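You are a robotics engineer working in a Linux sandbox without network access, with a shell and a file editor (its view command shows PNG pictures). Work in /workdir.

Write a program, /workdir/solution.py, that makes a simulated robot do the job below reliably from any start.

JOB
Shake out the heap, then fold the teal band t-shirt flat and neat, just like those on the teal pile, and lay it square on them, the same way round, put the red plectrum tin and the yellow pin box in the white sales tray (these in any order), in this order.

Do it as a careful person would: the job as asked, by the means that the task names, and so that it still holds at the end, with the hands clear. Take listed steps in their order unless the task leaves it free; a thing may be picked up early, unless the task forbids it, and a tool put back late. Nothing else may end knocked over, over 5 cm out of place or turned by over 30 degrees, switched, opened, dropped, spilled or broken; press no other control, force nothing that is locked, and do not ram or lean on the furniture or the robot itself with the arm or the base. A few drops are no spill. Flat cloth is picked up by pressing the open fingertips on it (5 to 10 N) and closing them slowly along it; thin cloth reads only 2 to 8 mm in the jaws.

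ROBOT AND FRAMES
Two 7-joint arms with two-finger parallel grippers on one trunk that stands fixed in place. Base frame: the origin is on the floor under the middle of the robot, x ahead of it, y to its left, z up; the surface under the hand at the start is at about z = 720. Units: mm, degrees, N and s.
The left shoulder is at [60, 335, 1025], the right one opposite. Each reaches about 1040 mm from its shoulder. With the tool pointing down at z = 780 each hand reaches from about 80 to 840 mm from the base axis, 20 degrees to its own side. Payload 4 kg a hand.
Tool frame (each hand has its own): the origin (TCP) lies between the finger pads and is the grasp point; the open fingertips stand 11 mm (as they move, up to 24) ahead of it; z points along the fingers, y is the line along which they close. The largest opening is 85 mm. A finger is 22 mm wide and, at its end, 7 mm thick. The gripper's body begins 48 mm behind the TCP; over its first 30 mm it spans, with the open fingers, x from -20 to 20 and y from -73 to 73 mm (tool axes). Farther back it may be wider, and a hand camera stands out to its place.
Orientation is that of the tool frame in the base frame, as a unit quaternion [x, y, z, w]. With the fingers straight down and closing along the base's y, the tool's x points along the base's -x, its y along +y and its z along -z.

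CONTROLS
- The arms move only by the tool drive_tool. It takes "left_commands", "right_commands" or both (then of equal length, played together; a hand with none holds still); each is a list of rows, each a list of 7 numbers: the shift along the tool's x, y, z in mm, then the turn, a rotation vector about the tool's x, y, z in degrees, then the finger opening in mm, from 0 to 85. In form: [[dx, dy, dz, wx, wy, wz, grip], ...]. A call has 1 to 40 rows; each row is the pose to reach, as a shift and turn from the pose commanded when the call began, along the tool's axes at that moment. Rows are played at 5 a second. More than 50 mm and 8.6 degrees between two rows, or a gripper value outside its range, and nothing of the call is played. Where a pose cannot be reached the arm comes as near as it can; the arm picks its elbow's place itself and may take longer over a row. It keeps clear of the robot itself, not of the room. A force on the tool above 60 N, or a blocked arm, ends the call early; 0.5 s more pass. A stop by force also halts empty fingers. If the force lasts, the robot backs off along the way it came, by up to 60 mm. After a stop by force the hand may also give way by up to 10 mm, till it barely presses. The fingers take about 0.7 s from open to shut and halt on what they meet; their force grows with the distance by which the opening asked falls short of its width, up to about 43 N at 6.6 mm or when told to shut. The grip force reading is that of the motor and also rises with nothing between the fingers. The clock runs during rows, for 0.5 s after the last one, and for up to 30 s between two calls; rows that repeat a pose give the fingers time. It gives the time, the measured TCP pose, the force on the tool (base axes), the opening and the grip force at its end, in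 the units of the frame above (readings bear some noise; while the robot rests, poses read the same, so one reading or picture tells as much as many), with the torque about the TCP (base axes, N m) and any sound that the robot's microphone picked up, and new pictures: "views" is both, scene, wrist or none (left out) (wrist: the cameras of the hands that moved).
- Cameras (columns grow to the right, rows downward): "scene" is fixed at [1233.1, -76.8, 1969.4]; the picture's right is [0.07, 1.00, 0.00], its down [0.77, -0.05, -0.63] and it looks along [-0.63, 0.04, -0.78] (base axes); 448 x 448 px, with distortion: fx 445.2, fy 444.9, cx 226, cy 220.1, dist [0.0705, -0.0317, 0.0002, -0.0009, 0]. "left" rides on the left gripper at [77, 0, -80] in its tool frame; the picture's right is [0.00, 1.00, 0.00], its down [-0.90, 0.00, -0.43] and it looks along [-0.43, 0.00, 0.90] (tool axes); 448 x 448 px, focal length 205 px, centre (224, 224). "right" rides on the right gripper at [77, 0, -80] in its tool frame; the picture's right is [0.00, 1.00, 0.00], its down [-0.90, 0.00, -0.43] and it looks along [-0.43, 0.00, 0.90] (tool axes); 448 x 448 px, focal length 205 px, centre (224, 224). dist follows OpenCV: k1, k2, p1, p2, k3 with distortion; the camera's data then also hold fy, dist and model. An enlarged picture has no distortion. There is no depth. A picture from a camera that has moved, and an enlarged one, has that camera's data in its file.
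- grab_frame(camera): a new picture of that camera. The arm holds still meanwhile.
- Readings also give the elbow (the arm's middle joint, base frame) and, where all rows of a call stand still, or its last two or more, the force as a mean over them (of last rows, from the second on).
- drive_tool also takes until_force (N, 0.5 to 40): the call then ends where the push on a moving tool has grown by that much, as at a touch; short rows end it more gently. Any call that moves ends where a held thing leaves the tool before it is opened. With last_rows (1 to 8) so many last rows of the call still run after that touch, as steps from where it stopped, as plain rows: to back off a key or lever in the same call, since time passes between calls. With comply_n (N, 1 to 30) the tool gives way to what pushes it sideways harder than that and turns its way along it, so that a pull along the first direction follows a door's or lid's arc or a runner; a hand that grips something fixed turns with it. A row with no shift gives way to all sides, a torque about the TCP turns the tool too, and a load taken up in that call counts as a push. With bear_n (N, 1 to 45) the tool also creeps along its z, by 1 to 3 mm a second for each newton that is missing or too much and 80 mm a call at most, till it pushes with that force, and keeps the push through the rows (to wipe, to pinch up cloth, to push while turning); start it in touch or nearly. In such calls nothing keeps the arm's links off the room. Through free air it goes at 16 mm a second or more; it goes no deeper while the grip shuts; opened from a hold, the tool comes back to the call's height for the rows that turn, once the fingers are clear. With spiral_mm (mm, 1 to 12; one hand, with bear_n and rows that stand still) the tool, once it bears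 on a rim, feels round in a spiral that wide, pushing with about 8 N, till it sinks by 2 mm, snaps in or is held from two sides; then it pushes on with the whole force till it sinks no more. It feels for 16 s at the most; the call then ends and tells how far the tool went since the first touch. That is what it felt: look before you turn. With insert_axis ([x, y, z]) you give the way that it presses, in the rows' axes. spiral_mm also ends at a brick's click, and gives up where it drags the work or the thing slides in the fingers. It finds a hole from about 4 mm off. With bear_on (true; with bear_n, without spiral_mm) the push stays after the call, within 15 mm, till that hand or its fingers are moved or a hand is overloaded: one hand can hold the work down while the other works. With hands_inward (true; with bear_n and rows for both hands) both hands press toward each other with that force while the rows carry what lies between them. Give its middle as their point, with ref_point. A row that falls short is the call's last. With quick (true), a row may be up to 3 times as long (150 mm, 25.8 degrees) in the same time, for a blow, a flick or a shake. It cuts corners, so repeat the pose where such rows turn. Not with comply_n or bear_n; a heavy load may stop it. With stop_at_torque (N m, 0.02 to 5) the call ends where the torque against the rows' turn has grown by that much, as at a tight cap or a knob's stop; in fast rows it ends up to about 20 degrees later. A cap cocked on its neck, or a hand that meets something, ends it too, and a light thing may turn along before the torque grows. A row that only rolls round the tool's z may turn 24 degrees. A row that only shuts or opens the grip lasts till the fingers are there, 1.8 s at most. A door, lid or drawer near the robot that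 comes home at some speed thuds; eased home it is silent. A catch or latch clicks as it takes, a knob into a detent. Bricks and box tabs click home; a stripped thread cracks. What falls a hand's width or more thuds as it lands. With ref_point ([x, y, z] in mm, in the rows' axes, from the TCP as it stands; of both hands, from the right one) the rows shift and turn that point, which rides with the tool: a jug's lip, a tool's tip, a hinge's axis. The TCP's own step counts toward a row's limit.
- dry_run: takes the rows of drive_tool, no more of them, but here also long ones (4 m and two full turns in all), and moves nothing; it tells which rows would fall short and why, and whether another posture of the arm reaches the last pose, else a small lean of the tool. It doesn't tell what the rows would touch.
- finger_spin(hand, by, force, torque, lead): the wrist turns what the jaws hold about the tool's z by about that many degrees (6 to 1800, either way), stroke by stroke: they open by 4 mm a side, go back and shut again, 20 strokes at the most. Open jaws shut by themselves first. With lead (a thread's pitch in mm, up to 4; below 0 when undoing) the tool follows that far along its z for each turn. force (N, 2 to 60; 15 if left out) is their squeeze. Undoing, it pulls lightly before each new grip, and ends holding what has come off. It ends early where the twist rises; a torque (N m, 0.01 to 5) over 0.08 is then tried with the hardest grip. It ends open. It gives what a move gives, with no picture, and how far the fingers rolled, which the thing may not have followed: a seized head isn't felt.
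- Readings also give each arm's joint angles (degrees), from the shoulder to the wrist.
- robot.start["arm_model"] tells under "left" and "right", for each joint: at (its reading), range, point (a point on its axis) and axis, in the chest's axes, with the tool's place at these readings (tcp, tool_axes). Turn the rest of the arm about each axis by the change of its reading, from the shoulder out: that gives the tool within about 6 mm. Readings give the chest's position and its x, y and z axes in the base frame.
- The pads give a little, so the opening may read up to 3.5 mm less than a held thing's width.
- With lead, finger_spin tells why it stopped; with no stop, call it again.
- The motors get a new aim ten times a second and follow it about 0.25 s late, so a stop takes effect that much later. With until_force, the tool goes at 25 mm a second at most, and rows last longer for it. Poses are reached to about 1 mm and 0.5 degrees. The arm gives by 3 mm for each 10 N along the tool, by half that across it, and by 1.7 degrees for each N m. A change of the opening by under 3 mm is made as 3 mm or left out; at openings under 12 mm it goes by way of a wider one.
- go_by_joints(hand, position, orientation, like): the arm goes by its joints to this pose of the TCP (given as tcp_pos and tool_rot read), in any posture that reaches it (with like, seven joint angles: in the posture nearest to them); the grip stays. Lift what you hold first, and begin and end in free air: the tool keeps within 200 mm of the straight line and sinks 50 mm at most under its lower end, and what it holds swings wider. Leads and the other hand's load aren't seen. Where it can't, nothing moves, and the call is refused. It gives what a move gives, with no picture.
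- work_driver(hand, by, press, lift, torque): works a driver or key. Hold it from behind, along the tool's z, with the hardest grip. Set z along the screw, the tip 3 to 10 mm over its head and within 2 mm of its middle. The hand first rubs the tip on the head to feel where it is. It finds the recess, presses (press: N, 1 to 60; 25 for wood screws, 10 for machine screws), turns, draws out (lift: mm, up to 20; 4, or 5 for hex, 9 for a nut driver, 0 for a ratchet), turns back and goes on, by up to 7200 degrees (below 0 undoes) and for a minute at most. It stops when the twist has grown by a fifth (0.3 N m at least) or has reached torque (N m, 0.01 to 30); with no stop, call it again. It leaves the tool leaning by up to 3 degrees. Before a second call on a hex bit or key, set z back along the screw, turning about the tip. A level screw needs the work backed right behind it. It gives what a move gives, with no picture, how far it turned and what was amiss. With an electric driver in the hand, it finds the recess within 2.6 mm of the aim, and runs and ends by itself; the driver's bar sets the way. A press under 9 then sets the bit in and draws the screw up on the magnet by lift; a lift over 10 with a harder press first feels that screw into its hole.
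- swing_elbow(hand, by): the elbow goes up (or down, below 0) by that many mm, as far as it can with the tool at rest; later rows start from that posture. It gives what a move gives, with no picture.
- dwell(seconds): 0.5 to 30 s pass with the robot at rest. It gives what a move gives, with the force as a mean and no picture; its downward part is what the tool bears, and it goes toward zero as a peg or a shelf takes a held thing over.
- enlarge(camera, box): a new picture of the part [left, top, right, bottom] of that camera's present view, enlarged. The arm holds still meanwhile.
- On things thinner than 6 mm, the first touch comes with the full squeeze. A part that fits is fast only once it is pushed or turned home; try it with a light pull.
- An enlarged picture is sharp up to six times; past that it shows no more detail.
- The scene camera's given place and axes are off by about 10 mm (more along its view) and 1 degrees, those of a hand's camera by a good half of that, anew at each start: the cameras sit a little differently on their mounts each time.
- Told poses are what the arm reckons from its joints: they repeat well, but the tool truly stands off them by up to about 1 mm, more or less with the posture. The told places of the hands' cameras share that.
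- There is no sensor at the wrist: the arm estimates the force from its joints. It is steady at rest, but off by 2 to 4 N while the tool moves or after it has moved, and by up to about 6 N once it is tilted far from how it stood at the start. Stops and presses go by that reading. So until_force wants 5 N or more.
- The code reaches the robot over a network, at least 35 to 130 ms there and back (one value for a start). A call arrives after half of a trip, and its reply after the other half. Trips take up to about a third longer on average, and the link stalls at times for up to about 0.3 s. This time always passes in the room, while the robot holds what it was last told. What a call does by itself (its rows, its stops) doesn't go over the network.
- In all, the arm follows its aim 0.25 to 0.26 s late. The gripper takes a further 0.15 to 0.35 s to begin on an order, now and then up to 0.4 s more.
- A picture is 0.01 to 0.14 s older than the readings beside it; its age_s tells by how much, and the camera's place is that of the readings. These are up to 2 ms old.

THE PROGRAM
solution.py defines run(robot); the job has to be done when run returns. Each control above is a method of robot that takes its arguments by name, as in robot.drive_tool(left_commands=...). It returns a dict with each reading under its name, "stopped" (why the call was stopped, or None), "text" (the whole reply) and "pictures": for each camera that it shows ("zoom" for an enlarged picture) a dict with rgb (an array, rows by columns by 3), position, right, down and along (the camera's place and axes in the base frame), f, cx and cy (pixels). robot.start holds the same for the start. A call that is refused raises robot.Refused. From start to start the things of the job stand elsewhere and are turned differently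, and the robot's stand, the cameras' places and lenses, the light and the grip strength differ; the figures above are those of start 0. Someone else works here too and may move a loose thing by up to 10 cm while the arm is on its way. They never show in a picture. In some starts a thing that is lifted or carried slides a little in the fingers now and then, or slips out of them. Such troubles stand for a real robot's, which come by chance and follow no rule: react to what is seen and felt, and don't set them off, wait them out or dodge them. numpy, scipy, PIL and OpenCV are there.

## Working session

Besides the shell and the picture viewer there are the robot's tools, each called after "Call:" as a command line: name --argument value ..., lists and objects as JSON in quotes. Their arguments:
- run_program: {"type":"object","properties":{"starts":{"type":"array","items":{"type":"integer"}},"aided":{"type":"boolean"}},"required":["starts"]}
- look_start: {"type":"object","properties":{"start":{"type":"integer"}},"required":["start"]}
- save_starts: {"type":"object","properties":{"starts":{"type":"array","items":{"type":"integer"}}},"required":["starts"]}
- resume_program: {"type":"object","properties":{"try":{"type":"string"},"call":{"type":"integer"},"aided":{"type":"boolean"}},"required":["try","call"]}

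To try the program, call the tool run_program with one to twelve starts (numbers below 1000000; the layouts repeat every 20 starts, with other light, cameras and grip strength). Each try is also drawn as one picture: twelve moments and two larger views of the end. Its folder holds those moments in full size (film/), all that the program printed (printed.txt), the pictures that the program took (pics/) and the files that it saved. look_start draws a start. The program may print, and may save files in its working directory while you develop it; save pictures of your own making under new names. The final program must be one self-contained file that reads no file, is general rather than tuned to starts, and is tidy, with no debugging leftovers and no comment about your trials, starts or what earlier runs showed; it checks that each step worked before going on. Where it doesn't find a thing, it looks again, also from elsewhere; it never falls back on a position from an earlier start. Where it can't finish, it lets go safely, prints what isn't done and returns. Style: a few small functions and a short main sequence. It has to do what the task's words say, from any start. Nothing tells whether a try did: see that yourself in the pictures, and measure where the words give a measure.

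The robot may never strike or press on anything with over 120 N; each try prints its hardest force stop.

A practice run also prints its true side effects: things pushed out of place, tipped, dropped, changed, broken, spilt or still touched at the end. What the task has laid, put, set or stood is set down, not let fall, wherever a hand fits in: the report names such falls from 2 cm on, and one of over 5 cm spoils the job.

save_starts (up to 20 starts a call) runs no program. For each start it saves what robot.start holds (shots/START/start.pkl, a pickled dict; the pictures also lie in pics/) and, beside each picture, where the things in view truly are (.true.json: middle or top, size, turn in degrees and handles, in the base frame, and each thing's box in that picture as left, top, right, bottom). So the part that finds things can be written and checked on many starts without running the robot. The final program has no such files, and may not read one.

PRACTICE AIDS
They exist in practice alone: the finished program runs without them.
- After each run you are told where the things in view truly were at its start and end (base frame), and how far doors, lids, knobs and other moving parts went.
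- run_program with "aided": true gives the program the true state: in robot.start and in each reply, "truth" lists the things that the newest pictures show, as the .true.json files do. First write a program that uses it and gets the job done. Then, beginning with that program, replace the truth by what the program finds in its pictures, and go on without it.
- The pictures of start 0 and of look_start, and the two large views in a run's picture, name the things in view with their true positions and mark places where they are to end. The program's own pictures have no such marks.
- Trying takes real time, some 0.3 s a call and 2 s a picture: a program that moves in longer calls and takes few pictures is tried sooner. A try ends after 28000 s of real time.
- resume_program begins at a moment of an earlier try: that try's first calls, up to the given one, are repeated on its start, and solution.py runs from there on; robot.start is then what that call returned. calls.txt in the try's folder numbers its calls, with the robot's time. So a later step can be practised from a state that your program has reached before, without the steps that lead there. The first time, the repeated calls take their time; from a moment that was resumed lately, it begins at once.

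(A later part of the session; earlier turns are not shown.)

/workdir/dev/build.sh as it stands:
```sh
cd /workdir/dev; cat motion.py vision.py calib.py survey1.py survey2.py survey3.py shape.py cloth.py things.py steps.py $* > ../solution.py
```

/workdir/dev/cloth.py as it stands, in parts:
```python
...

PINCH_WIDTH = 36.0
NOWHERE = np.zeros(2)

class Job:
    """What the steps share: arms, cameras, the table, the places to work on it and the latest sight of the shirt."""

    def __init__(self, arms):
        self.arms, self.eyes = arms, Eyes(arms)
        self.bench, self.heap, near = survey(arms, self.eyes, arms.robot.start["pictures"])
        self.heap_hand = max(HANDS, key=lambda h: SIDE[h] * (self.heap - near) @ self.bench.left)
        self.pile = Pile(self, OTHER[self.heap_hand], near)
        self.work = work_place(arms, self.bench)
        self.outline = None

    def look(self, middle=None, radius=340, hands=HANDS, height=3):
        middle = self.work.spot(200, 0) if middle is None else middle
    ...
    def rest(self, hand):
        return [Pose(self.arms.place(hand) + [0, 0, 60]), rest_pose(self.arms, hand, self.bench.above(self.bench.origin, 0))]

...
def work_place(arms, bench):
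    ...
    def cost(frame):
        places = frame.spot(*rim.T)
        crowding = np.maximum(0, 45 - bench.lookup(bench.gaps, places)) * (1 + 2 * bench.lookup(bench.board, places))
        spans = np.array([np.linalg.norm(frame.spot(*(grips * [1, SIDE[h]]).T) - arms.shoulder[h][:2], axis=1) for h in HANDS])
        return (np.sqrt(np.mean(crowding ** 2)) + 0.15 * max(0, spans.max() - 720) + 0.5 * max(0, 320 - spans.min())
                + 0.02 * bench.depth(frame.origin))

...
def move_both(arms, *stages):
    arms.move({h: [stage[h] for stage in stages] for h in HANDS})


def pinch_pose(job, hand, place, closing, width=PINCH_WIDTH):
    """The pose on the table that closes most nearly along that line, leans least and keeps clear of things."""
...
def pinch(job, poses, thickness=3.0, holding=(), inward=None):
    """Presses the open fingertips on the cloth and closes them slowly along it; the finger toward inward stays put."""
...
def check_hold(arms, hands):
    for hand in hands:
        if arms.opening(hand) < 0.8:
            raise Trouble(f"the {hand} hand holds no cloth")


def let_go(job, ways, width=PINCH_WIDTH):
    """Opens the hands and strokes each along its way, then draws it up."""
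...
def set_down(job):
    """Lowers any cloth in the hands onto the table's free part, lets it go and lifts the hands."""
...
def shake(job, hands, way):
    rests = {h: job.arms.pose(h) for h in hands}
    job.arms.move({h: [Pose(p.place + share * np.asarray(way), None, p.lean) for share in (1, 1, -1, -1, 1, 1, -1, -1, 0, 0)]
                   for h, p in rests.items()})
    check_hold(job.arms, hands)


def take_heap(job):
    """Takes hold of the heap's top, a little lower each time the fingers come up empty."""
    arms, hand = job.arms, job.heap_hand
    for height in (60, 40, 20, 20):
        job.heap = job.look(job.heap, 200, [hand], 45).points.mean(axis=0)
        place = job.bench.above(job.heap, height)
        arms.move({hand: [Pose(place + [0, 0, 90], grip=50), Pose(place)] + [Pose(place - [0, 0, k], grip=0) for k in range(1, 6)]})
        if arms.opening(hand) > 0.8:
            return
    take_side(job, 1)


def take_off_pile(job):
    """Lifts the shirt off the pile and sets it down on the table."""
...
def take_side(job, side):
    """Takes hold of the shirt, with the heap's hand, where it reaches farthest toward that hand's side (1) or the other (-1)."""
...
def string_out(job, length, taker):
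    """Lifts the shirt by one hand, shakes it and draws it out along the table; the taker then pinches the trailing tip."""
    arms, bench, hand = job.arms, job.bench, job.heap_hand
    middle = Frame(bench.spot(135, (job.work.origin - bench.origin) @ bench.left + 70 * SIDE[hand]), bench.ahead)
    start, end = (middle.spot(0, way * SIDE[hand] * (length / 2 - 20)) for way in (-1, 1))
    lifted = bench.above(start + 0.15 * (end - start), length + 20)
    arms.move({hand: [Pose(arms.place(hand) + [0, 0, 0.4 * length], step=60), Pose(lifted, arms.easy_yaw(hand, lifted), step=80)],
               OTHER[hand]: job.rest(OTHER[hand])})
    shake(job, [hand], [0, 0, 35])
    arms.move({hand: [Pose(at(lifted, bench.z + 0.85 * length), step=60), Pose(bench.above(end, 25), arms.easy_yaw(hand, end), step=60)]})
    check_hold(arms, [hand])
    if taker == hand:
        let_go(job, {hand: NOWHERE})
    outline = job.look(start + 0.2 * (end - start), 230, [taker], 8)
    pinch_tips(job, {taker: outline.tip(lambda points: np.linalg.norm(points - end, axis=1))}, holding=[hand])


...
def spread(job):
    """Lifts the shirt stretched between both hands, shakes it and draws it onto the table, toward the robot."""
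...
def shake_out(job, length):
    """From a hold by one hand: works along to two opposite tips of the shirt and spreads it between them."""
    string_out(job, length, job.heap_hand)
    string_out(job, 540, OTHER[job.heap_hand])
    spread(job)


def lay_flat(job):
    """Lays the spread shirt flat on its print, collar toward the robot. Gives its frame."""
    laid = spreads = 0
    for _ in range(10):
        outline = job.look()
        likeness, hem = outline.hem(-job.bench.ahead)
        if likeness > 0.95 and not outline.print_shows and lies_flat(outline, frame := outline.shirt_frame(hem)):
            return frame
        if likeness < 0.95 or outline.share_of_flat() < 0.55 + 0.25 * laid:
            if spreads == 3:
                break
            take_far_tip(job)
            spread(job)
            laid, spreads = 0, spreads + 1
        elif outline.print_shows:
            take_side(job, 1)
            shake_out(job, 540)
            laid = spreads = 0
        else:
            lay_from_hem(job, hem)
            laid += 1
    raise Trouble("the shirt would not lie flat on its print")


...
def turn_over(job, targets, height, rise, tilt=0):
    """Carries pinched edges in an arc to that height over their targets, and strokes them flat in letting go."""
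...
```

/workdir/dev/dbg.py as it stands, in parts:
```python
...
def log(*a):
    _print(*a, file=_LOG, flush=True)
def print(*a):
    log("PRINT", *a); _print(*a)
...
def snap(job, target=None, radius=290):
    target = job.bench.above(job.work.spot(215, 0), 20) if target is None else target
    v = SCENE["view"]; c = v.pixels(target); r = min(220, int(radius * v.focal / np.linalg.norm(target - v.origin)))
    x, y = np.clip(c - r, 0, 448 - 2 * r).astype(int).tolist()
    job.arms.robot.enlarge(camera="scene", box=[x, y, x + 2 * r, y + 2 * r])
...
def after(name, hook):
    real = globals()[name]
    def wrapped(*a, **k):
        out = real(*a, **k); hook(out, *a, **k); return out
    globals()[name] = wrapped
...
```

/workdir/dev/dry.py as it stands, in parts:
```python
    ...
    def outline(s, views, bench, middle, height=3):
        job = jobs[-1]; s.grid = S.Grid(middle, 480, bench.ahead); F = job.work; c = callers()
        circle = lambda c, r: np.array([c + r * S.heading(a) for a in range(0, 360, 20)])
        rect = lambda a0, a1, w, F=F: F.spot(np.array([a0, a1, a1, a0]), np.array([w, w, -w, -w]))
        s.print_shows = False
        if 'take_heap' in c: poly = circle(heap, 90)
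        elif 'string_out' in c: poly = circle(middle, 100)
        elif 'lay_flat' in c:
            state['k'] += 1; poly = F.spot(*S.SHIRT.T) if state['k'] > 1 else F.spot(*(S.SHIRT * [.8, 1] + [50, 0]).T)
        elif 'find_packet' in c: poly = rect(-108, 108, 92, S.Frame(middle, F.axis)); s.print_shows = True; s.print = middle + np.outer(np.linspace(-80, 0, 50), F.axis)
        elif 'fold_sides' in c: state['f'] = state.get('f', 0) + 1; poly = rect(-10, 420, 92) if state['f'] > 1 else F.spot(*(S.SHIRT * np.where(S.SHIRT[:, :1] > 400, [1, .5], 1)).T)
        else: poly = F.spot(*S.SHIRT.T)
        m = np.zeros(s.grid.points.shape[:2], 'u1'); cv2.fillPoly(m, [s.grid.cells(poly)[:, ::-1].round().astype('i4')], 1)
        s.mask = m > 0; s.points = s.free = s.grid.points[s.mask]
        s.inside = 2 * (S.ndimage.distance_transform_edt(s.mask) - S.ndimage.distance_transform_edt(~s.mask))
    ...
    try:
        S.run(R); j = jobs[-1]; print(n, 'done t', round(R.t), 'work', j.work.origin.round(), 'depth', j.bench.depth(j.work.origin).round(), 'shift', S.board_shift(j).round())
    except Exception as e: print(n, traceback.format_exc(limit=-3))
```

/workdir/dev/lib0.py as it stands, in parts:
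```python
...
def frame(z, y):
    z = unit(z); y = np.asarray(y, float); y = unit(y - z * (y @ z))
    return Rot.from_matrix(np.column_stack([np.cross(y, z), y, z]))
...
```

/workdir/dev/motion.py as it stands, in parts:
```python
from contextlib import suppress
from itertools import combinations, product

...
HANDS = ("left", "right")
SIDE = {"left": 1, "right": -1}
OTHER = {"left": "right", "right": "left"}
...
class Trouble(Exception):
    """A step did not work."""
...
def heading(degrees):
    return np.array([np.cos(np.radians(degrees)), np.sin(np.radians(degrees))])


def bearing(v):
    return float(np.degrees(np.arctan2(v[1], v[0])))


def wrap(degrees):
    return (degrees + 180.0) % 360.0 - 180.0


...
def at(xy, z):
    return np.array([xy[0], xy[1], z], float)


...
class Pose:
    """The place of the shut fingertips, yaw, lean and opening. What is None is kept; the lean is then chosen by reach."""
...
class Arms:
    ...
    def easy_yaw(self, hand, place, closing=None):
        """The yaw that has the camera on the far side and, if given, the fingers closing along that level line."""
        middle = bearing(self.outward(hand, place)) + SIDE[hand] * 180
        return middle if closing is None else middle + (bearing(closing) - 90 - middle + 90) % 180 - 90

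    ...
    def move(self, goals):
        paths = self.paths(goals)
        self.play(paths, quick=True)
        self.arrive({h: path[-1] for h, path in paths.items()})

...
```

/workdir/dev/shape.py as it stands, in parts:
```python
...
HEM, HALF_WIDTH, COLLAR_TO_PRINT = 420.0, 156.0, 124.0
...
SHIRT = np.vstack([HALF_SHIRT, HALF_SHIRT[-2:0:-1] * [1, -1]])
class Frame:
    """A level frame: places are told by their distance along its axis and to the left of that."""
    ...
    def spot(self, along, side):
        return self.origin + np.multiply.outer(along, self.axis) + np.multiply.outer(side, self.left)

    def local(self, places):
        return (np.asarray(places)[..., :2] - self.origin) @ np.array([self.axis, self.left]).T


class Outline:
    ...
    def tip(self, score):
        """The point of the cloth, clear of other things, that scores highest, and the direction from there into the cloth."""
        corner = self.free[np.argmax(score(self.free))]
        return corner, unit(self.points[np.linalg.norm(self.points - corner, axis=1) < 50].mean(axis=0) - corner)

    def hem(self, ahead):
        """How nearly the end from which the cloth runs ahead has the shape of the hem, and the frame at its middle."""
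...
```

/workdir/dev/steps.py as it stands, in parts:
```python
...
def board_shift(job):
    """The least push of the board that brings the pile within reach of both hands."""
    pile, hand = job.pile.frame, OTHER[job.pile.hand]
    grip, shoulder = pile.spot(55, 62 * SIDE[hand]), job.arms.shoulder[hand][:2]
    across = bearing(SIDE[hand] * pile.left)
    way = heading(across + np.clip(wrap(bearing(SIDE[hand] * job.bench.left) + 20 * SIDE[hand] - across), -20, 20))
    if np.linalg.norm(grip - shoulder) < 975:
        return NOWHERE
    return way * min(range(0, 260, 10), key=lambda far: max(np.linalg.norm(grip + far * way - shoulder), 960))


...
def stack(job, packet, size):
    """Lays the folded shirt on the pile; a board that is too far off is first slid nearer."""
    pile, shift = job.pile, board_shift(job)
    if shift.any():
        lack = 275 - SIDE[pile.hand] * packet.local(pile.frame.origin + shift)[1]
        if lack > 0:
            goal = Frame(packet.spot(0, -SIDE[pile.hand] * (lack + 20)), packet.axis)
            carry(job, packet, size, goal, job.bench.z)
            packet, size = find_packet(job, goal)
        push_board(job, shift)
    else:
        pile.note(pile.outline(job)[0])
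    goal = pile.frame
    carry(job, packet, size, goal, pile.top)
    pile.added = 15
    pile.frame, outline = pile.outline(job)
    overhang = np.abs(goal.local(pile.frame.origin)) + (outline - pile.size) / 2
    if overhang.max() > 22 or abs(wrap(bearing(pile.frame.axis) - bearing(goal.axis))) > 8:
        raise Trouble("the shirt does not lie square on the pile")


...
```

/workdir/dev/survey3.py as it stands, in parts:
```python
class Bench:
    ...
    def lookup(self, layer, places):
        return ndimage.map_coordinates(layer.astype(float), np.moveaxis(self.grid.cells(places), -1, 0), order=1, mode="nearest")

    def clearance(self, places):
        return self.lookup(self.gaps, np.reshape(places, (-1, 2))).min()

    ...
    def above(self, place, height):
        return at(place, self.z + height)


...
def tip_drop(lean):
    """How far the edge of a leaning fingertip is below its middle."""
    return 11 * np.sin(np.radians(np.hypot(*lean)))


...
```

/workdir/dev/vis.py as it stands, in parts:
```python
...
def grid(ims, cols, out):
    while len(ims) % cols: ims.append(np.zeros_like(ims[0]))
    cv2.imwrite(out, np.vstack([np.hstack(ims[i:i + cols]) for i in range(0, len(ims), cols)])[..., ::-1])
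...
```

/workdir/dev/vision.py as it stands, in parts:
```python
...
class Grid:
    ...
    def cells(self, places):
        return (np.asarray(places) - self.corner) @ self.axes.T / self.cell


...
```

```bash
cd /workdir; mkdir -p dev/v045; cp dev/{motion,vision,calib,survey1,survey2,survey3,shape,cloth,things,steps}.py dev/v045/; cat dev/ed.py; grep -n "^def \|^class " dev/cloth.py dev/things.py dev/steps.py | cut -c1-70 | tr '\n' ';'; python dev/dry.py 2>&1 | grep -v "^    [ry]" | cut -c1-170
```

```text
def sub(path, *pairs):
    path = '/workdir/dev/' + path; s=open(path).read()
    for a,b in pairs:
        if isinstance(a,tuple):
            i=s.index(a[0]); j=s.index(a[1],i) if a[1] else len(s); s=s[:i]+b+s[j:]
        else:
            assert a in s,a; s=s.replace(a,b)
    open(path,'w').write(s)
dev/cloth.py:9:class Job:;dev/cloth.py:56:def work_place(arms, bench):;dev/cloth.py:71:def move_both(arms, *stages):;dev/cloth.py:75:def pinch_pose(job, hand, place, closing, width=PINCH_;dev/cloth.py:91:def pinch(job, poses, thickness=3.0, holding=(), inwar;dev/cloth.py:119:def pinch_tips(job, tips, holding=()):;dev/cloth.py:123:def check_hold(arms, hands):;dev/cloth.py:129:def let_go(job, ways, width=PINCH_WIDTH):;dev/cloth.py:140:def retry(job, step, times=3):;dev/cloth.py:152:def set_down(job):;dev/cloth.py:168:def shake(job, hands, way):;dev/cloth.py:175:def take_heap(job):;dev/cloth.py:187:def take_off_pile(job):;dev/cloth.py:197:def take_side(job, side):;dev/cloth.py:208:def take_again(job):;dev/cloth.py:218:def take_far_tip(job):;dev/cloth.py:227:def string_out(job, length, taker):;dev/cloth.py:244:def farthest(job, frame, hand, side, along):;dev/cloth.py:251:def spread(job):;dev/cloth.py:268:def lay_from_hem(job, hem):;dev/cloth.py:292:def lies_flat(outline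, frame):;dev/cloth.py:298:def shake_out(job, length):;dev/cloth.py:305:def lay_flat(job):;dev/cloth.py:331:def turn_over(job, targets, height, rise, tilt=0):;dev/cloth.py:346:def pinch_sides(job, frame, places):;dev/cloth.py:358:def fold_corners(job, frame, half, hands):;dev/cloth.py:366:def fold_sleeves(job, frame, half, hands):;dev/cloth.py:378:def fold_sides(job, frame, half):;dev/cloth.py:394:def fold_in_half(job, frame, length):;dev/cloth.py:413:def find_packet(job, guess):;dev/cloth.py:418:def untidiness(outline, packet, size, model):;dev/cloth.py:429:def fold(job, frame, allowed):;dev/cloth.py:440:def carry(job, packet, size, goal, top):;dev/things.py:10:def colour_of(name, rgb):;dev/things.py:18:def shape_of(points):;dev/things.py:25:def spot_thing(name, view, near, floor):;dev/things.py:40:def teal_top(view, near, z, ahead):;dev/things.py:50:def board_under(view, pile, bench):;dev/steps.py:7:class Pile:;dev/steps.py:35:def board_shift(job):;dev/steps.py:46:def creep(arms, hand, place, force):;dev/steps.py:53:def push_board(job, shift):;dev/steps.py:75:def return_board(job):;dev/steps.py:85:def stack(job, packet, size):;dev/steps.py:106:def find_thing(job, name, near):;dev/steps.py:118:def grip_pose(job, place, height, closing, opening):;dev/steps.py:124:def check_thing(job, name):;dev/steps.py:129:def take_thing(job, name, frame, tray):;dev/steps.py:142:def lay_in_tray(job, name, tray, end):;dev/steps.py:152:def release(job):;dev/steps.py:161:def in_tray(name, thing, tray):;dev/steps.py:165:def fill_tray(job):;dev/steps.py:188:def shirt_onto_pile(job):;dev/steps.py:206:def run(robot):;The folded shirt measures 218 x 186 mm, those on the pile 212 x 185 mm.
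0 done t 201 work [404. -24.] depth 30.0 shift [0. 0.]
The folded shirt measures 218 x 186 mm, those on the pile 212 x 185 mm.
1 done t 229 work [549.   3.] depth 30.0 shift [-31. 177.]
The folded shirt measures 218 x 186 mm, those on the pile 212 x 185 mm.
2 done t 228 work [494.  13.] depth 30.0 shift [-27. 137.]
The folded shirt measures 218 x 186 mm, those on the pile 212 x 185 mm.
3 done t 201 work [404.  67.] depth 30.0 shift [0. 0.]
The folded shirt measures 218 x 186 mm, those on the pile 212 x 185 mm.
5 done t 232 work [595.  14.] depth 30.0 shift [-65. 200.]
The folded shirt measures 218 x 186 mm, those on the pile 212 x 185 mm.
7 done t 199 work [315. 100.] depth 30.0 shift [0. 0.]
The folded shirt measures 218 x 186 mm, those on the pile 212 x 185 mm.
9 done t 231 work [ 351. -265.] depth 75.0 shift [-50. 141.]
The folded shirt measures 218 x 186 mm, those on the pile 212 x 185 mm.
13 done t 225 work [601.  -8.] depth 30.0 shift [-41. 113.]
The folded shirt measures 218 x 186 mm, those on the pile 212 x 185 mm.
15 done t 200 work [350. 101.] depth 30.0 shift [0. 0.]
   TROUBLE the left hand does not reach the cloth run/shirt_onto_pile/lay_flat/lay_from_hem/pinch_pose/loud
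The shirt has to be begun again, as the left hand does not reach the cloth.
   TROUBLE the left hand does not reach [ 587. -566.  742.] run/shirt_onto_pile/fold/retry/<lambda>/fold_in_half/turn_over/complete/loud
   TROUBLE the left hand does not reach [ 599. -579.  742.] run/shirt_onto_pile/fold/retry/<lambda>/fold_in_half/turn_over/complete/loud
The shirt has to be begun again, as the left hand does not reach [ 599. -579.  742.].
   TROUBLE the left hand does not reach [ 587. -566.  742.] run/shirt_onto_pile/fold/retry/<lambda>/fold_in_half/turn_over/complete/loud
   TROUBLE the left hand does not reach [ 599. -579.  742.] run/shirt_onto_pile/fold/retry/<lambda>/fold_in_half/turn_over/complete/loud
The shirt has to be begun again, as the left hand does not reach [ 599. -579.  742.].
   TROUBLE the left hand does not reach [ 587. -566.  742.] run/shirt_onto_pile/fold/retry/<lambda>/fold_in_half/turn_over/complete/loud
   TROUBLE the left hand does not reach [ 599. -579.  742.] run/shirt_onto_pile/fold/retry/<lambda>/fold_in_half/turn_over/complete/loud
The shirt has to be begun again, as the left hand does not reach [ 599. -579.  742.].
   TROUBLE the left hand does not reach [ 587. -566.  742.] run/shirt_onto_pile/fold/retry/<lambda>/fold_in_half/turn_over/complete/loud
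   TROUBLE the left hand does not reach [ 599. -579.  742.] run/shirt_onto_pile/fold/retry/<lambda>/fold_in_half/turn_over/complete/loud
The shirt has to be begun again, as the left hand does not reach [ 599. -579.  742.].
   TROUBLE the left hand does not reach [ 587. -566.  742.] run/shirt_onto_pile/fold/retry/<lambda>/fold_in_half/turn_over/complete/loud
   TROUBLE the left hand does not reach [ 599. -579.  742.] run/shirt_onto_pile/fold/retry/<lambda>/fold_in_half/turn_over/complete/loud
The shirt has to be begun again, as the left hand does not reach [ 599. -579.  742.].
   TROUBLE the left hand does not reach [ 587. -566.  742.] run/shirt_onto_pile/fold/retry/<lambda>/fold_in_half/turn_over/complete/loud
   TROUBLE the left hand does not reach [ 599. -579.  742.] run/shirt_onto_pile/fold/retry/<lambda>/fold_in_half/turn_over/complete/loud
The shirt has to be begun again, as the left hand does not reach [ 599. -579.  742.].
   TROUBLE the left hand does not reach [ 587. -566.  742.] run/shirt_onto_pile/fold/retry/<lambda>/fold_in_half/turn_over/complete/loud
   TROUBLE the left hand does not reach [ 599. -579.  742.] run/shirt_onto_pile/fold/retry/<lambda>/fold_in_half/turn_over/complete/loud
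The shirt has to be begun again, as the left hand does not reach [ 599. -579.  742.].
   TROUBLE the shirt is not folded and on the pile run/shirt_onto_pile/loud
Not done: the shirt is not folded and on the pile.
16 done t 845 work [ 344. -444.] depth 90.0 shift [105. 227.]
The folded shirt measures 218 x 186 mm, those on the pile 212 x 185 mm.
18 done t 202 work [341. 186.] depth 120.0 shift [0. 0.]
The folded shirt measures 218 x 186 mm, those on the pile 212 x 185 mm.
19 done t 230 work [556. -34.] depth 30.0 shift [-58. 160.]
```

```bash
cd /workdir; python - <<'E'
import sys; sys.path.insert(0,'dev'); from ed import sub
sub('cloth.py',
('PINCH_WIDTH = 36.0\n', 'PINCH_WIDTH, FULL_REACH = 36.0, 978.0\n'),
('''        self.work = work_place(arms, self.bench)
        self.outline = None
''','''        self.work = work_place(arms, self.bench)
        self.far_hand = next((OTHER[h] for h in HANDS if farthest(self, self.work, h, 140, HEM) < HEM - 70), None)
        self.outline = None
'''),
('''    """What the steps share: arms, cameras, the table, the places to work on it and the latest sight of the shirt."""
''','''    """What the steps share: arms, cameras, table, work place and the latest sight of the shirt.

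    Where only one hand reaches the far end of the work place, that is the far hand."""
'''),
(('def work_place','def move_both'),'''def work_place(arms, bench):
    """The frame that leaves the flat shirt the most room and has its ends within easy reach; only want of reach turns it."""
    rim = np.array([(30, 130), (85, 250), (130, 235), (170, 200), (250, 160), (340, 160), (420, 160)])
    rim, grips = np.vstack([rim, rim * [1, -1]]), np.array([(30, 76), (410, 140)])

    def cost(frame):
        places = frame.spot(*rim.T)
        crowding = np.maximum(0, 45 - bench.lookup(bench.gaps, places)) * (1 + 2 * bench.lookup(bench.board, places))
        spans = np.array([np.linalg.norm(frame.spot(*(grips * [1, SIDE[h]]).T) - arms.shoulder[h][:2], axis=1) for h in HANDS])
        turn = abs(wrap(bearing(frame.axis) - bearing(bench.ahead)))
        return (np.sqrt(np.mean(crowding ** 2)) + 0.15 * max(0, spans.max() - 720) + 0.5 * max(0, 320 - spans.min())
                + 0.02 * bench.depth(frame.origin) + 1.5 * turn + 0.6 * max(0, spans.max() - 1020))

    return min((Frame(bench.spot(depth, side), heading(bearing(bench.ahead) + turn))
                for depth, side, turn in product(range(30, 200, 15), range(-150, 151, 10), (0, -20, 20))), key=cost)


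def farthest(job, frame, hand, side, along):
    """That distance along the frame, or less if the hand would not reach so far."""
    shoulder = frame.local(job.arms.shoulder[hand])
    reach = shoulder[0] + np.sqrt(max(0, FULL_REACH ** 2 - (SIDE[hand] * side - shoulder[1]) ** 2))
    return min(along, reach - 1.5)


def nearest(job, frame, side, along):
    """That distance along the frame, or more if a hand, that far to either side, would come too near a shoulder."""
    shoulders = frame.local([job.arms.shoulder[h] for h in HANDS])
    return max(along, *(a + np.sqrt(max(0, 215 ** 2 - (abs(b) - side) ** 2)) for a, b in shoulders))


'''),
(('def farthest(job, frame, hand, side, along):\n    """That distance along the frame, or less if the hand would not reach so far."""\n    while','def lies_flat'),'''def spread(job):
    """Lifts the shirt stretched between both hands, shakes it and draws it onto the table, toward the robot."""
    arms, bench, work = job.arms, job.bench, job.work
    half = 0.49 * np.linalg.norm(arms.place("left")[:2] - arms.place("right")[:2])
    near, far = max(40, 320 - work.origin @ work.axis), min(farthest(job, work, h, half, 455) for h in HANDS)

    def both(along, height):
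        places = {h: bench.above(work.spot(along, SIDE[h] * half), height) for h in HANDS}
        return {h: Pose(p, arms.easy_yaw(h, p, work.left), -15 * SIDE[h] * work.left, step=60) for h, p in places.items()}

    move_both(arms, {h: Pose(arms.place(h) + [0, 0, 150], step=50) for h in HANDS}, both(150, 400))
    shake(job, HANDS, at(45 * work.axis, 0))
    move_both(arms, both(far, 370), both(far, 330), both(near, 60))
    check_hold(arms, HANDS)
    let_go(job, {h: NOWHERE for h in HANDS})


def lift_by_hem(job, hem, crosswise=1):
    """Pinches the hem's corners and lifts them. Gives a function for the hands' poses with the hem across any frame."""
    arms, poses = job.arms, {}
    for hand in HANDS:
        side = crosswise * SIDE[hand]
        corner, _ = job.outline.tip(lambda points: hem.local(points) @ [-1, -side] - 1000 * (hem.local(points)[:, 0] > 120))
        poses[hand] = pinch_pose(job, hand, corner + 15 * hem.axis + 16 * side * hem.left, hem.left)
    pinch(job, poses)
    line = arms.place("left")[:2] - arms.place("right")[:2]

    def both(frame, along, height, step=60):
        places = {h: frame.spot(along, SIDE[h] * (np.linalg.norm(line) / 2 + 3)) for h in HANDS}
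        turn = wrap(bearing(frame.left) - bearing(line))
        return {h: Pose(job.bench.above(place, height), poses[h].yaw + turn, step=step) for h, place in places.items()}

    move_both(arms, {h: Pose(arms.place(h) + at(60 * hem.axis, 120), step=50) for h in HANDS})
    return both


def lay_from_hem(job, hem, crosswise=1):
    """Lifts the shirt by the corners of its hem, shakes it and draws it onto the table again, over the near edge."""
    arms, work, both = job.arms, job.work, partial(lift_by_hem(job, hem, crosswise), job.work)
    half, edge = np.linalg.norm(arms.place("left") - arms.place("right")) / 2 + 3, -job.bench.depth(work.origin)
    near = nearest(job, work, half, max(edge - 60, 265 - work.origin @ work.axis))
    far = min(farthest(job, work, h, half, HEM - 12) for h in HANDS)
    low = 240 if near < edge - 20 else 400
    move_both(arms, both(120, 480))
    shake(job, HANDS, [0, 0, 30])
    move_both(arms, both(near, 480, 40), *[both(near, 480)] * 2, both(near, low, 50), both(near + 180, 0.55 * low, 40))
    if job.far_hand:
        lay_by_far_hand(job, half, far)
    else:
        move_both(arms, both(far - 60, 50, 40), both(far, 18, 25))
        check_hold(arms, HANDS)
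        let_go(job, {h: NOWHERE for h in HANDS})


def lay_by_far_hand(job, half, far):
    """Ends the laying: the far hand takes its corner all the way, then fetches the one that the other has to leave at far."""
    arms, hand, work = job.arms, job.far_hand, job.work

    def to(along, side, height):
        return Pose(job.bench.above(work.spot(along, SIDE[hand] * side), height), step=30)

    gap = np.sqrt(4 * half ** 2 - (HEM - far) ** 2)
    arms.move({hand: [to(far, half, 130), to(HEM, half, 18)], OTHER[hand]: [to(far, -half, 130), to(far, half - gap, 18)]})
    check_hold(arms, HANDS)
    let_go(job, {h: NOWHERE for h in HANDS})
    corner, _ = job.look().tip(lambda points: work.local(points) @ [1, -SIDE[hand]])
    pinch(job, {hand: pinch_pose(job, hand, corner - 15 * work.axis + 16 * SIDE[hand] * work.left, work.left)})
    arms.move({hand: [Pose(arms.place(hand) + [0, 0, 35], step=30), to(HEM, -half, 35), to(HEM, -half, 18)]})
    check_hold(arms, [hand])
    let_go(job, {hand: NOWHERE})


def turn_round(job, hem):
    """Lays the shirt on its other face: a quarter turn by the hem, a change of hands, and another quarter turn."""
    across = Frame(job.work.spot(165, 0), -SIDE[job.heap_hand] * job.work.left)
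    both = partial(lift_by_hem(job, hem), across)
    move_both(job.arms, both(-100, 480), *[both(-100, 480)] * 2, both(-100, 290, 40), both(80, 50, 40), both(140, 18, 25))
    check_hold(job.arms, HANDS)
    let_go(job, {h: NOWHERE for h in HANDS})
    lay_from_hem(job, job.look().hem(-across.axis)[1], -1)


'''),
('''    middle = Frame(bench.spot(135, (job.work.origin - bench.origin) @ bench.left + 70 * SIDE[hand]), bench.ahead)
''','''    middle = Frame(bench.spot(135, (job.work.origin - bench.origin) @ bench.left + 70 * SIDE[hand]), bench.ahead)
    while np.linalg.norm(middle.spot(0, -SIDE[hand] * (length / 2 - 20)) - arms.shoulder[hand][:2]) > 910:
        middle.origin = middle.spot(0, 10 * SIDE[hand])
'''),
('outline.hem(-job.bench.ahead)','outline.hem(-job.work.axis)'),
('''            take_side(job, 1)
            shake_out(job, 540)
            laid = spreads = 0
''','''            turn_round(job, hem)
            laid = 1
'''),
(('def pinch_sides','def find_packet'),'''def pinch_sides(job, frame, places, sides):
    """Pinches the shirt's edges at these places on these sides, or further in where things lie close. Gives where, in the frame."""
    poses = {}
    for hand, place in places.items():
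        outward = sides[hand] * frame.left
        while job.bench.clearance(place + 12 * outward) < 18 and (place - frame.origin) @ outward > 150:
            place = place - 5 * outward
        poses[hand] = pinch_pose(job, hand, place - 14 * outward, outward)
    pinch(job, poses, 6, inward={h: -side * frame.left for h, side in sides.items()})
    return {h: frame.local(job.arms.place(h)) * [1, side] for h, side in sides.items()}


def fold_corners(job, frame, half, sides):
    """Folds the sides in at the hem; sides tells which one each hand takes."""
    places = {h: job.outline.edge(frame.spot(farthest(job, frame, h, 30, 390), 0), side * frame.left) for h, side in sides.items()}
    for hand, (along, out) in pinch_sides(job, frame, places, sides).items():
        turn_over(job, {hand: frame.spot(along - 5, sides[hand] * (2 * half - max(out, 126) + 6))}, 22, 30)
        job.arms.move({hand: job.rest(hand)})


def fold_sleeves(job, frame, half, sides):
    """Draws the sleeves out straight and folds them in."""
    tips = {h: job.outline.tip(lambda points: frame.local(points) @ [0, side])[0] for h, side in sides.items()}
    held = {h: (along, max(out, 160)) for h, (along, out) in pinch_sides(job, frame, tips, sides).items()}
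    job.arms.move({h: [Pose(job.arms.place(h) + [0, 0, 15]), Pose(job.bench.above(frame.spot(along, sides[h] * (out + 8)), 20), step=15)]
                   for h, (along, out) in held.items()})
    check_hold(job.arms, sides)
    for hand, (along, out) in held.items():
        turn_over(job, {hand: frame.spot(along - 20, sides[hand] * (2 * half - out + 13))}, 27, 0.8 * (out - half) - 23)
        job.arms.move({hand: job.rest(hand)})


def fold_sides(job, frame, half):
    """Folds both sides in, at the hem and then at the sleeves, again where they are seen to lie out still."""
    for _ in range(9 if job.far_hand else 7):
        corners, sleeves = ({job.far_hand or h: SIDE[h] for h in HANDS if job.outline.reach(frame, SIDE[h], *part) > half + play}
                            for part, play in (((385, 430), 20), ((40, 170), 40)))
        if not corners and not sleeves:
            return
        try:
            fold_corners(job, frame, half, corners) if corners else fold_sleeves(job, frame, half, sleeves)
        except Trouble as trouble:
            print(f"Trying again, as {trouble}.")
            set_down(job)
        job.look(height=10)
    raise Trouble("the sides would not stay folded")


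def draw_nearer(job, strip, poses, end):
    """Draws the pinched strip toward the robot if the fold's end is far off; where there is no room for that, by lifting it.

    Gives how far the hem has come."""
    arms = job.arms
    span = max(np.linalg.norm(strip.spot(HEM - 60, SIDE[h] * 150) - arms.shoulder[h][:2]) for h in HANDS)
    pull = max(0, min(span - 630, 170, strip.origin @ strip.axis - 330, -nearest(job, strip, 79, -200)))
    lack = max(0, end - pull - min(farthest(job, strip, h, 85, 2 * HEM) - 35 for h in HANDS))
    heights = [20 * np.sqrt(lack), min(20 * np.sqrt(lack), 150)] if lack else [6]
    arms.move({h: [Pose(arms.place(h) - at(pull * strip.axis, -height), p.yaw, p.lean, step=25) for height in heights]
               for h, p in poses.items()})
    return pull + lack


def fold_in_half(job, frame, length):
    """Folds the collar over onto the hem."""
    arms, outline, poses = job.arms, job.outline, {}
    ends = [np.mean([outline.edge(frame.spot(along, 0), side * frame.left) for side in (1, -1)], axis=0) for along in (60, 380)]
    strip = Frame(ends[0], ends[1] - ends[0])
    for hand in HANDS:
        place = outline.edge(strip.spot(0, SIDE[hand] * 79), -strip.axis) + 14 * strip.axis
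        lean = -15 * SIDE[hand] * strip.left
        poses[hand] = Pose(job.bench.above(place, tip_drop(lean)), bearing(strip.axis) + SIDE[hand] * 270, lean, 40)
    pinch(job, poses, 6, inward={h: strip.axis for h in HANDS})
    held = {h: strip.local(arms.place(h)) for h in HANDS}
    end = np.mean([along for along, _ in held.values()]) + 2 * (length - 8)
    end -= draw_nearer(job, strip, poses, end)
    turn_over(job, {h: strip.spot(end, side + 6 * SIDE[h]) for h, (_, side) in held.items()}, 22, 65, 20)
    return Frame(strip.spot(end + 45 - length / 2, 0), strip.axis)


'''))
sub('motion.py',('from itertools','from functools import partial\nfrom itertools'))
sub('steps.py',('range(0, 260, 10)','range(0, 400, 10)'),
('''        lack = 275 - SIDE[pile.hand] * packet.local(pile.frame.origin + shift)[1]
''','''        aside = -SIDE[pile.hand] * job.bench.left
        lack = 275 - (packet.origin - pile.frame.origin - shift) @ aside
'''),
('Frame(packet.spot(0, -SIDE[pile.hand] * (lack + 20)), packet.axis)','Frame(packet.origin + (lack + 20) * aside, packet.axis)'))
E
sed -i "s/'work', j.work.origin.round(),/'work', j.work.origin.round(), round(S.bearing(j.work.axis) - S.bearing(j.bench.ahead)), j.far_hand,/" dev/dry.py
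sed -i "s/elif 'lay_flat' in c:/elif 'lay_by_far_hand' in c: poly = F.spot(*(S.SHIRT - ((S.SHIRT[:, :1] > 400) \& (S.SHIRT[:, 1:] > 100)) * [110, 20]).T)\n        elif 'lay_flat' in c:/" dev/dry.py
sh dev/build.sh; python dev/dry.py 2>&1 | grep -v "^    [ry]\|^The folded" | cut -c1-170 | uniq | head -40
```

```text
0 done t 203 work [404. -24.] 0 None depth 30.0 shift [0. 0.]
1 done t 230 work [549.   3.] 0 None depth 30.0 shift [-31. 177.]
2 done t 229 work [494.  13.] 0 None depth 30.0 shift [-27. 137.]
3 done t 203 work [404.  67.] 0 None depth 30.0 shift [0. 0.]
5 done t 234 work [595.  14.] 0 None depth 30.0 shift [-65. 200.]
7 done t 200 work [315. 100.] 0 None depth 30.0 shift [0. 0.]
9 done t 232 work [ 351. -265.] 0 None depth 75.0 shift [-50. 141.]
13 done t 226 work [601.  -8.] 0 None depth 30.0 shift [-41. 113.]
15 done t 201 work [350. 101.] 0 None depth 30.0 shift [0. 0.]
16 done t 247 work [ 350. -352.] 20 None depth 30.0 shift [151. 327.]
18 done t 204 work [341. 186.] 0 None depth 120.0 shift [0. 0.]
19 done t 231 work [556. -34.] 0 None depth 30.0 shift [-58. 160.]
```

```bash
cd /workdir; python - <<'E'
import sys; sys.path.insert(0,'dev'); from ed import sub
sub('cloth.py',
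(('        self.work = work_place(arms, self.bench)','        self.outline = None'),'''        self.work = work_place(arms, self.bench, 0)
        self.far_hand = next((OTHER[h] for h in HANDS if farthest(self, self.work, h, 140, HEM) < HEM - 100), None)
        if self.far_hand:
            self.work = work_place(arms, self.bench, -20 * SIDE[self.far_hand])
'''),
('def work_place(arms, bench):','def work_place(arms, bench, turn):'),
('"""The frame that leaves the flat shirt the most room and has its ends within easy reach; only want of reach turns it."""','"""The frame, turned so from the table\'s, that leaves the flat shirt the most room and has its ends within easy reach."""'),
('''        turn = abs(wrap(bearing(frame.axis) - bearing(bench.ahead)))
''',''),
(''' + 1.5 * turn + 0.6 * max(0, spans.max() - 1020))

    return min((Frame(bench.spot(depth, side), heading(bearing(bench.ahead) + turn))
                for depth, side, turn in product(range(30, 200, 15), range(-150, 151, 10), (0, -20, 20))), key=cost)
''',''')

    axis = heading(bearing(bench.ahead) + turn)
    return min((Frame(bench.spot(depth, side), axis) for depth in range(30, 200, 15) for side in range(-150, 151, 10)), key=cost)
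'''))
s=open('dev/dry.py').read()
if 'MAP' not in s:
    s=s.replace("    except Exception as e:","""        if n == 16:  # MAP
            b = j.bench; im = np.dstack([b.things * 255, b.board * 255, (b.depth(b.grid.points) > 0) * 90]).astype('u1'); im = cv2.resize(im, None, fx=2, fy=2, interpolation=0)
            cv2.polylines(im, [(2 * b.grid.cells(j.work.spot(*S.SHIRT.T)))[:, ::-1].round().astype('i4')], True, (255, 255, 0))
            for h in S.HANDS:
                c = tuple((2 * b.grid.cells(j.arms.shoulder[h][:2]))[::-1].round().astype(int).tolist()); cv2.circle(im, c, 978 // 2, (255, 0, 255)); cv2.circle(im, c, 107, (255, 0, 255))
            cv2.imwrite('/workdir/v/a.png', im[::-1, ::-1, ::-1]); print([S.farthest(j, j.work, h, 143, 999) for h in S.HANDS], S.nearest(j, j.work, 143, -200), S.nearest(j, j.work, 79, -200))
    except Exception as e:""")
    open('dev/dry.py','w').write(s)
E
sh dev/build.sh; python dev/dry.py 2>&1 | grep -v "^    [ry]\|^The folded" | cut -c1-170 | uniq | head -40
```

```text
0 done t 203 work [404. -24.] 0 None depth 30.0 shift [0. 0.]
1 done t 230 work [549.   3.] 0 None depth 30.0 shift [-31. 177.]
2 done t 229 work [494.  13.] 0 None depth 30.0 shift [-27. 137.]
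3 done t 203 work [404.  67.] 0 None depth 30.0 shift [0. 0.]
5 done t 234 work [595.  14.] 0 None depth 30.0 shift [-65. 200.]
7 done t 200 work [315. 100.] 0 None depth 30.0 shift [0. 0.]
9 done t 232 work [ 351. -265.] 0 None depth 75.0 shift [-50. 141.]
13 done t 226 work [601.  -8.] 0 None depth 30.0 shift [-41. 113.]
15 done t 201 work [350. 101.] 0 None depth 30.0 shift [0. 0.]
   TROUBLE the left hand does not reach the cloth run/shirt_onto_pile/lay_flat/lay_from_hem/lift_by_hem/pinch_pose/loud
The shirt has to be begun again, as the left hand does not reach the cloth.
16 done t 287 work [ 368. -398.] 20 right depth 75.0 shift [151. 327.]
[np.float64(310.89015111876415), np.float64(661.4487782542951)] -109.69568948117578 -97.56161272767338
18 done t 204 work [341. 186.] 0 None depth 120.0 shift [0. 0.]
19 done t 231 work [556. -34.] 0 None depth 30.0 shift [-58. 160.]
```

View /workdir/v/a.png

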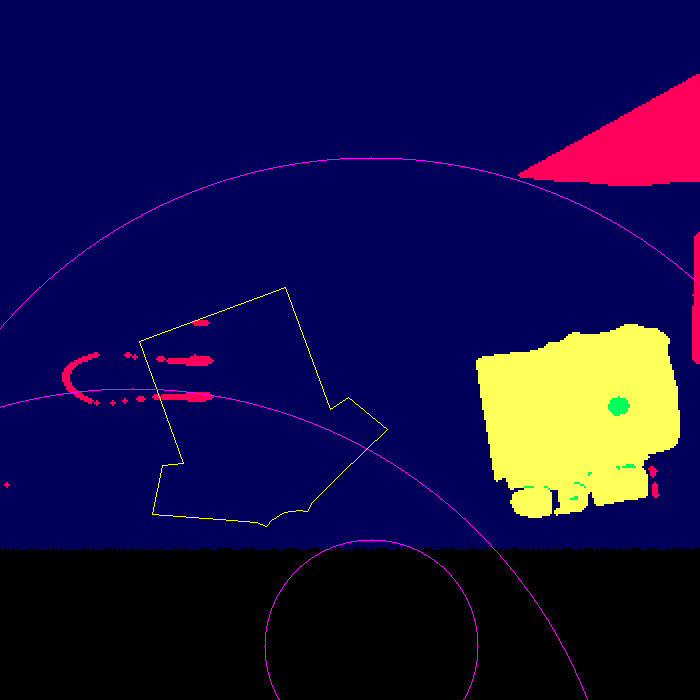

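```bash
cd /workdir; python - <<'E'
import sys; sys.path.insert(0,'dev'); from ed import sub
sub('cloth.py',('0.15 * max(0, spans.max() - 720)','0.15 * np.clip(spans.max() - 720, 0, 220)'))
E
sh dev/build.sh; python dev/dry.py 2>&1 | grep -v "^    [ry]\|^The folded" | cut -c1-170 | uniq | head -40
```

```text
0 done t 203 work [404. -24.] 0 None depth 30.0 shift [0. 0.]
1 done t 230 work [549.   3.] 0 None depth 30.0 shift [-31. 177.]
2 done t 229 work [494.  13.] 0 None depth 30.0 shift [-27. 137.]
3 done t 203 work [404.  67.] 0 None depth 30.0 shift [0. 0.]
5 done t 249 work [595. -96.] 0 None depth 30.0 shift [-65. 200.]
7 done t 200 work [315. 100.] 0 None depth 30.0 shift [0. 0.]
9 done t 232 work [ 351. -265.] 0 None depth 75.0 shift [-50. 141.]
13 done t 226 work [601. -38.] 0 None depth 30.0 shift [-41. 113.]
15 done t 201 work [350. 101.] 0 None depth 30.0 shift [0. 0.]
   TROUBLE the left hand does not reach the cloth run/shirt_onto_pile/lay_flat/lay_from_hem/lift_by_hem/pinch_pose/loud
The shirt has to be begun again, as the left hand does not reach the cloth.
16 done t 290 work [ 255. -511.] 20 right depth 75.0 shift [151. 327.]
[np.float64(283.24172212283986), np.float64(693.2804328398561)] -52.4702938320313 -42.7044819492273
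18 done t 204 work [341. 186.] 0 None depth 120.0 shift [0. 0.]
19 done t 231 work [556. -34.] 0 None depth 30.0 shift [-58. 160.]
```

View /workdir/v/a.png

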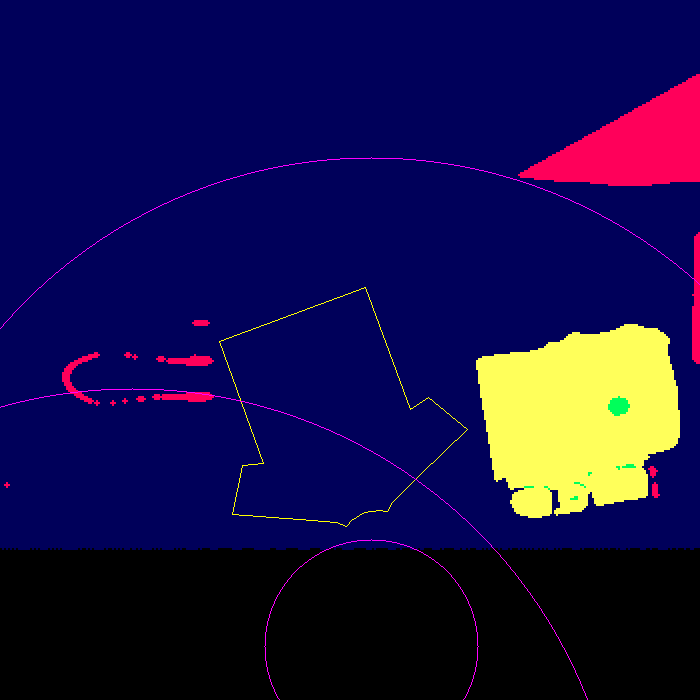

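```bash
cd /workdir; python - <<'E'
import sys; sys.path.insert(0,'dev'); from ed import sub
sub('cloth.py',('0.15 * np.clip(spans.max() - 720, 0, 220)','0.15 * max(0, spans.max() - 720)'),
('''np.array([(30, 76), (410, 140)])
''','''np.array([(30, 76), (410, 140)])
    body = np.array(list(product(range(200, 420, 10), range(-140, 141, 20))))
'''),
('+ 0.02 * bench.depth(frame.origin))','+ 0.02 * bench.depth(frame.origin) + 4 * bench.lookup(bench.things, frame.spot(*body.T)).sum())'),
('0.5 * max(0, 320 - spans.min())','0.5 * max(0, 320 - abs(turn) - spans.min())'))
E
sh dev/build.sh; python dev/dry.py 2>&1 | grep -v "^    [ry]\|^The folded" | cut -c1-170 | uniq | head -40
```

```text
0 done t 203 work [404. -24.] 0 None depth 30.0 shift [0. 0.]
1 done t 230 work [549.   3.] 0 None depth 30.0 shift [-31. 177.]
2 done t 229 work [494.  13.] 0 None depth 30.0 shift [-27. 137.]
3 done t 203 work [404.  67.] 0 None depth 30.0 shift [0. 0.]
5 done t 234 work [595.  14.] 0 None depth 30.0 shift [-65. 200.]
7 done t 200 work [315. 100.] 0 None depth 30.0 shift [0. 0.]
9 done t 232 work [ 351. -265.] 0 None depth 75.0 shift [-50. 141.]
13 done t 226 work [601.  -8.] 0 None depth 30.0 shift [-41. 113.]
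15 done t 201 work [350. 101.] 0 None depth 30.0 shift [0. 0.]
   TROUBLE the left hand does not reach the cloth run/shirt_onto_pile/lay_flat/lay_from_hem/lift_by_hem/pinch_pose/loud
The shirt has to be begun again, as the left hand does not reach the cloth.
16 done t 290 work [ 220. -504.] 20 right depth 45.0 shift [151. 327.]
[np.float64(312.50705177949015), np.float64(726.2829012746812)] -14.96781548522938 -7.840247345311752
18 done t 204 work [341. 186.] 0 None depth 120.0 shift [0. 0.]
19 done t 231 work [556. -34.] 0 None depth 30.0 shift [-58. 160.]
```

View /workdir/v/a.png

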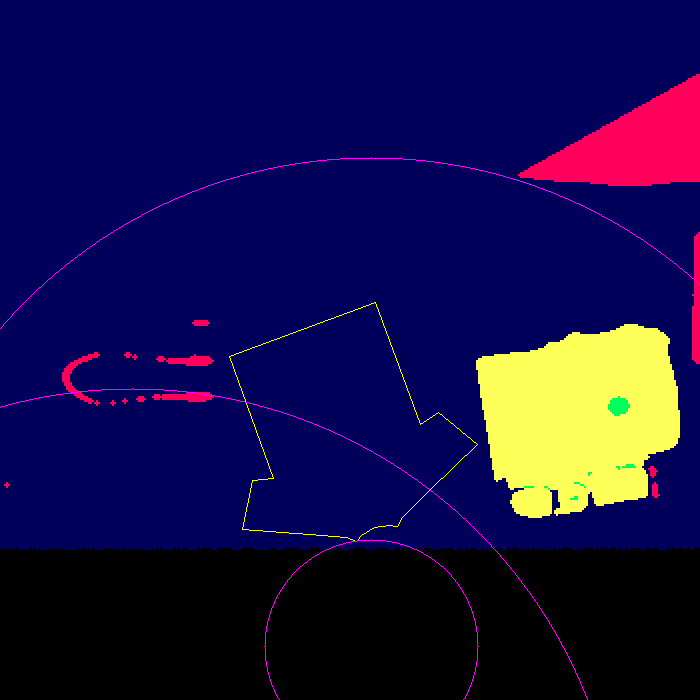

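```bash
cd /workdir; python - <<'E'
import sys; sys.path.insert(0,'dev'); from ed import sub
sub('cloth.py',
('''    pull = max(0, min(span - 630, 170, strip.origin @ strip.axis - 330, -nearest(job, strip, 79, -200)))
''','''    room = min(strip.origin @ strip.axis - 330, strip.local(arms.place("left"))[0] - nearest(job, strip, 79, -HEM))
    pull = max(0, min(span - 630, 170, room))
'''))
E
cat > dev/force.py <<'E'


_DONE = []
_lfh = lay_from_hem
def lay_from_hem(job, hem, crosswise=1):
    if not _DONE and not job.far_hand:
        _DONE.append(1); return turn_round(job, hem)
    return _lfh(job, hem, crosswise)
def _stop(out, job):
    if not job.far_hand: raise SystemError("stop")
after("lay_flat", _stop)
after("draw_nearer", lambda out, job, *a: (log("drawn", out), snap(job)))
after("lift_by_hem", lambda out, job, *a: None)
ATTEMPTS = 1
def fill_tray(job): pass
_run2 = run
def run(robot):
    try: _run2(robot)
    except SystemError: pass
E
sh dev/build.sh; python dev/dry.py 0 16 2>&1 | tail -3;  sh dev/build.sh dbg.py force.py; python -c "import ast;ast.parse(open('solution.py').read())"
```

```text
    yellow pin box [  -6. -849.]
16 done t 291 work [ 220. -504.] 20 right depth 45.0 shift [151. 327.]
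[np.float64(312.50705177949015), np.float64(726.2829012746812)] -14.96781548522938 -7.840247345311752
```

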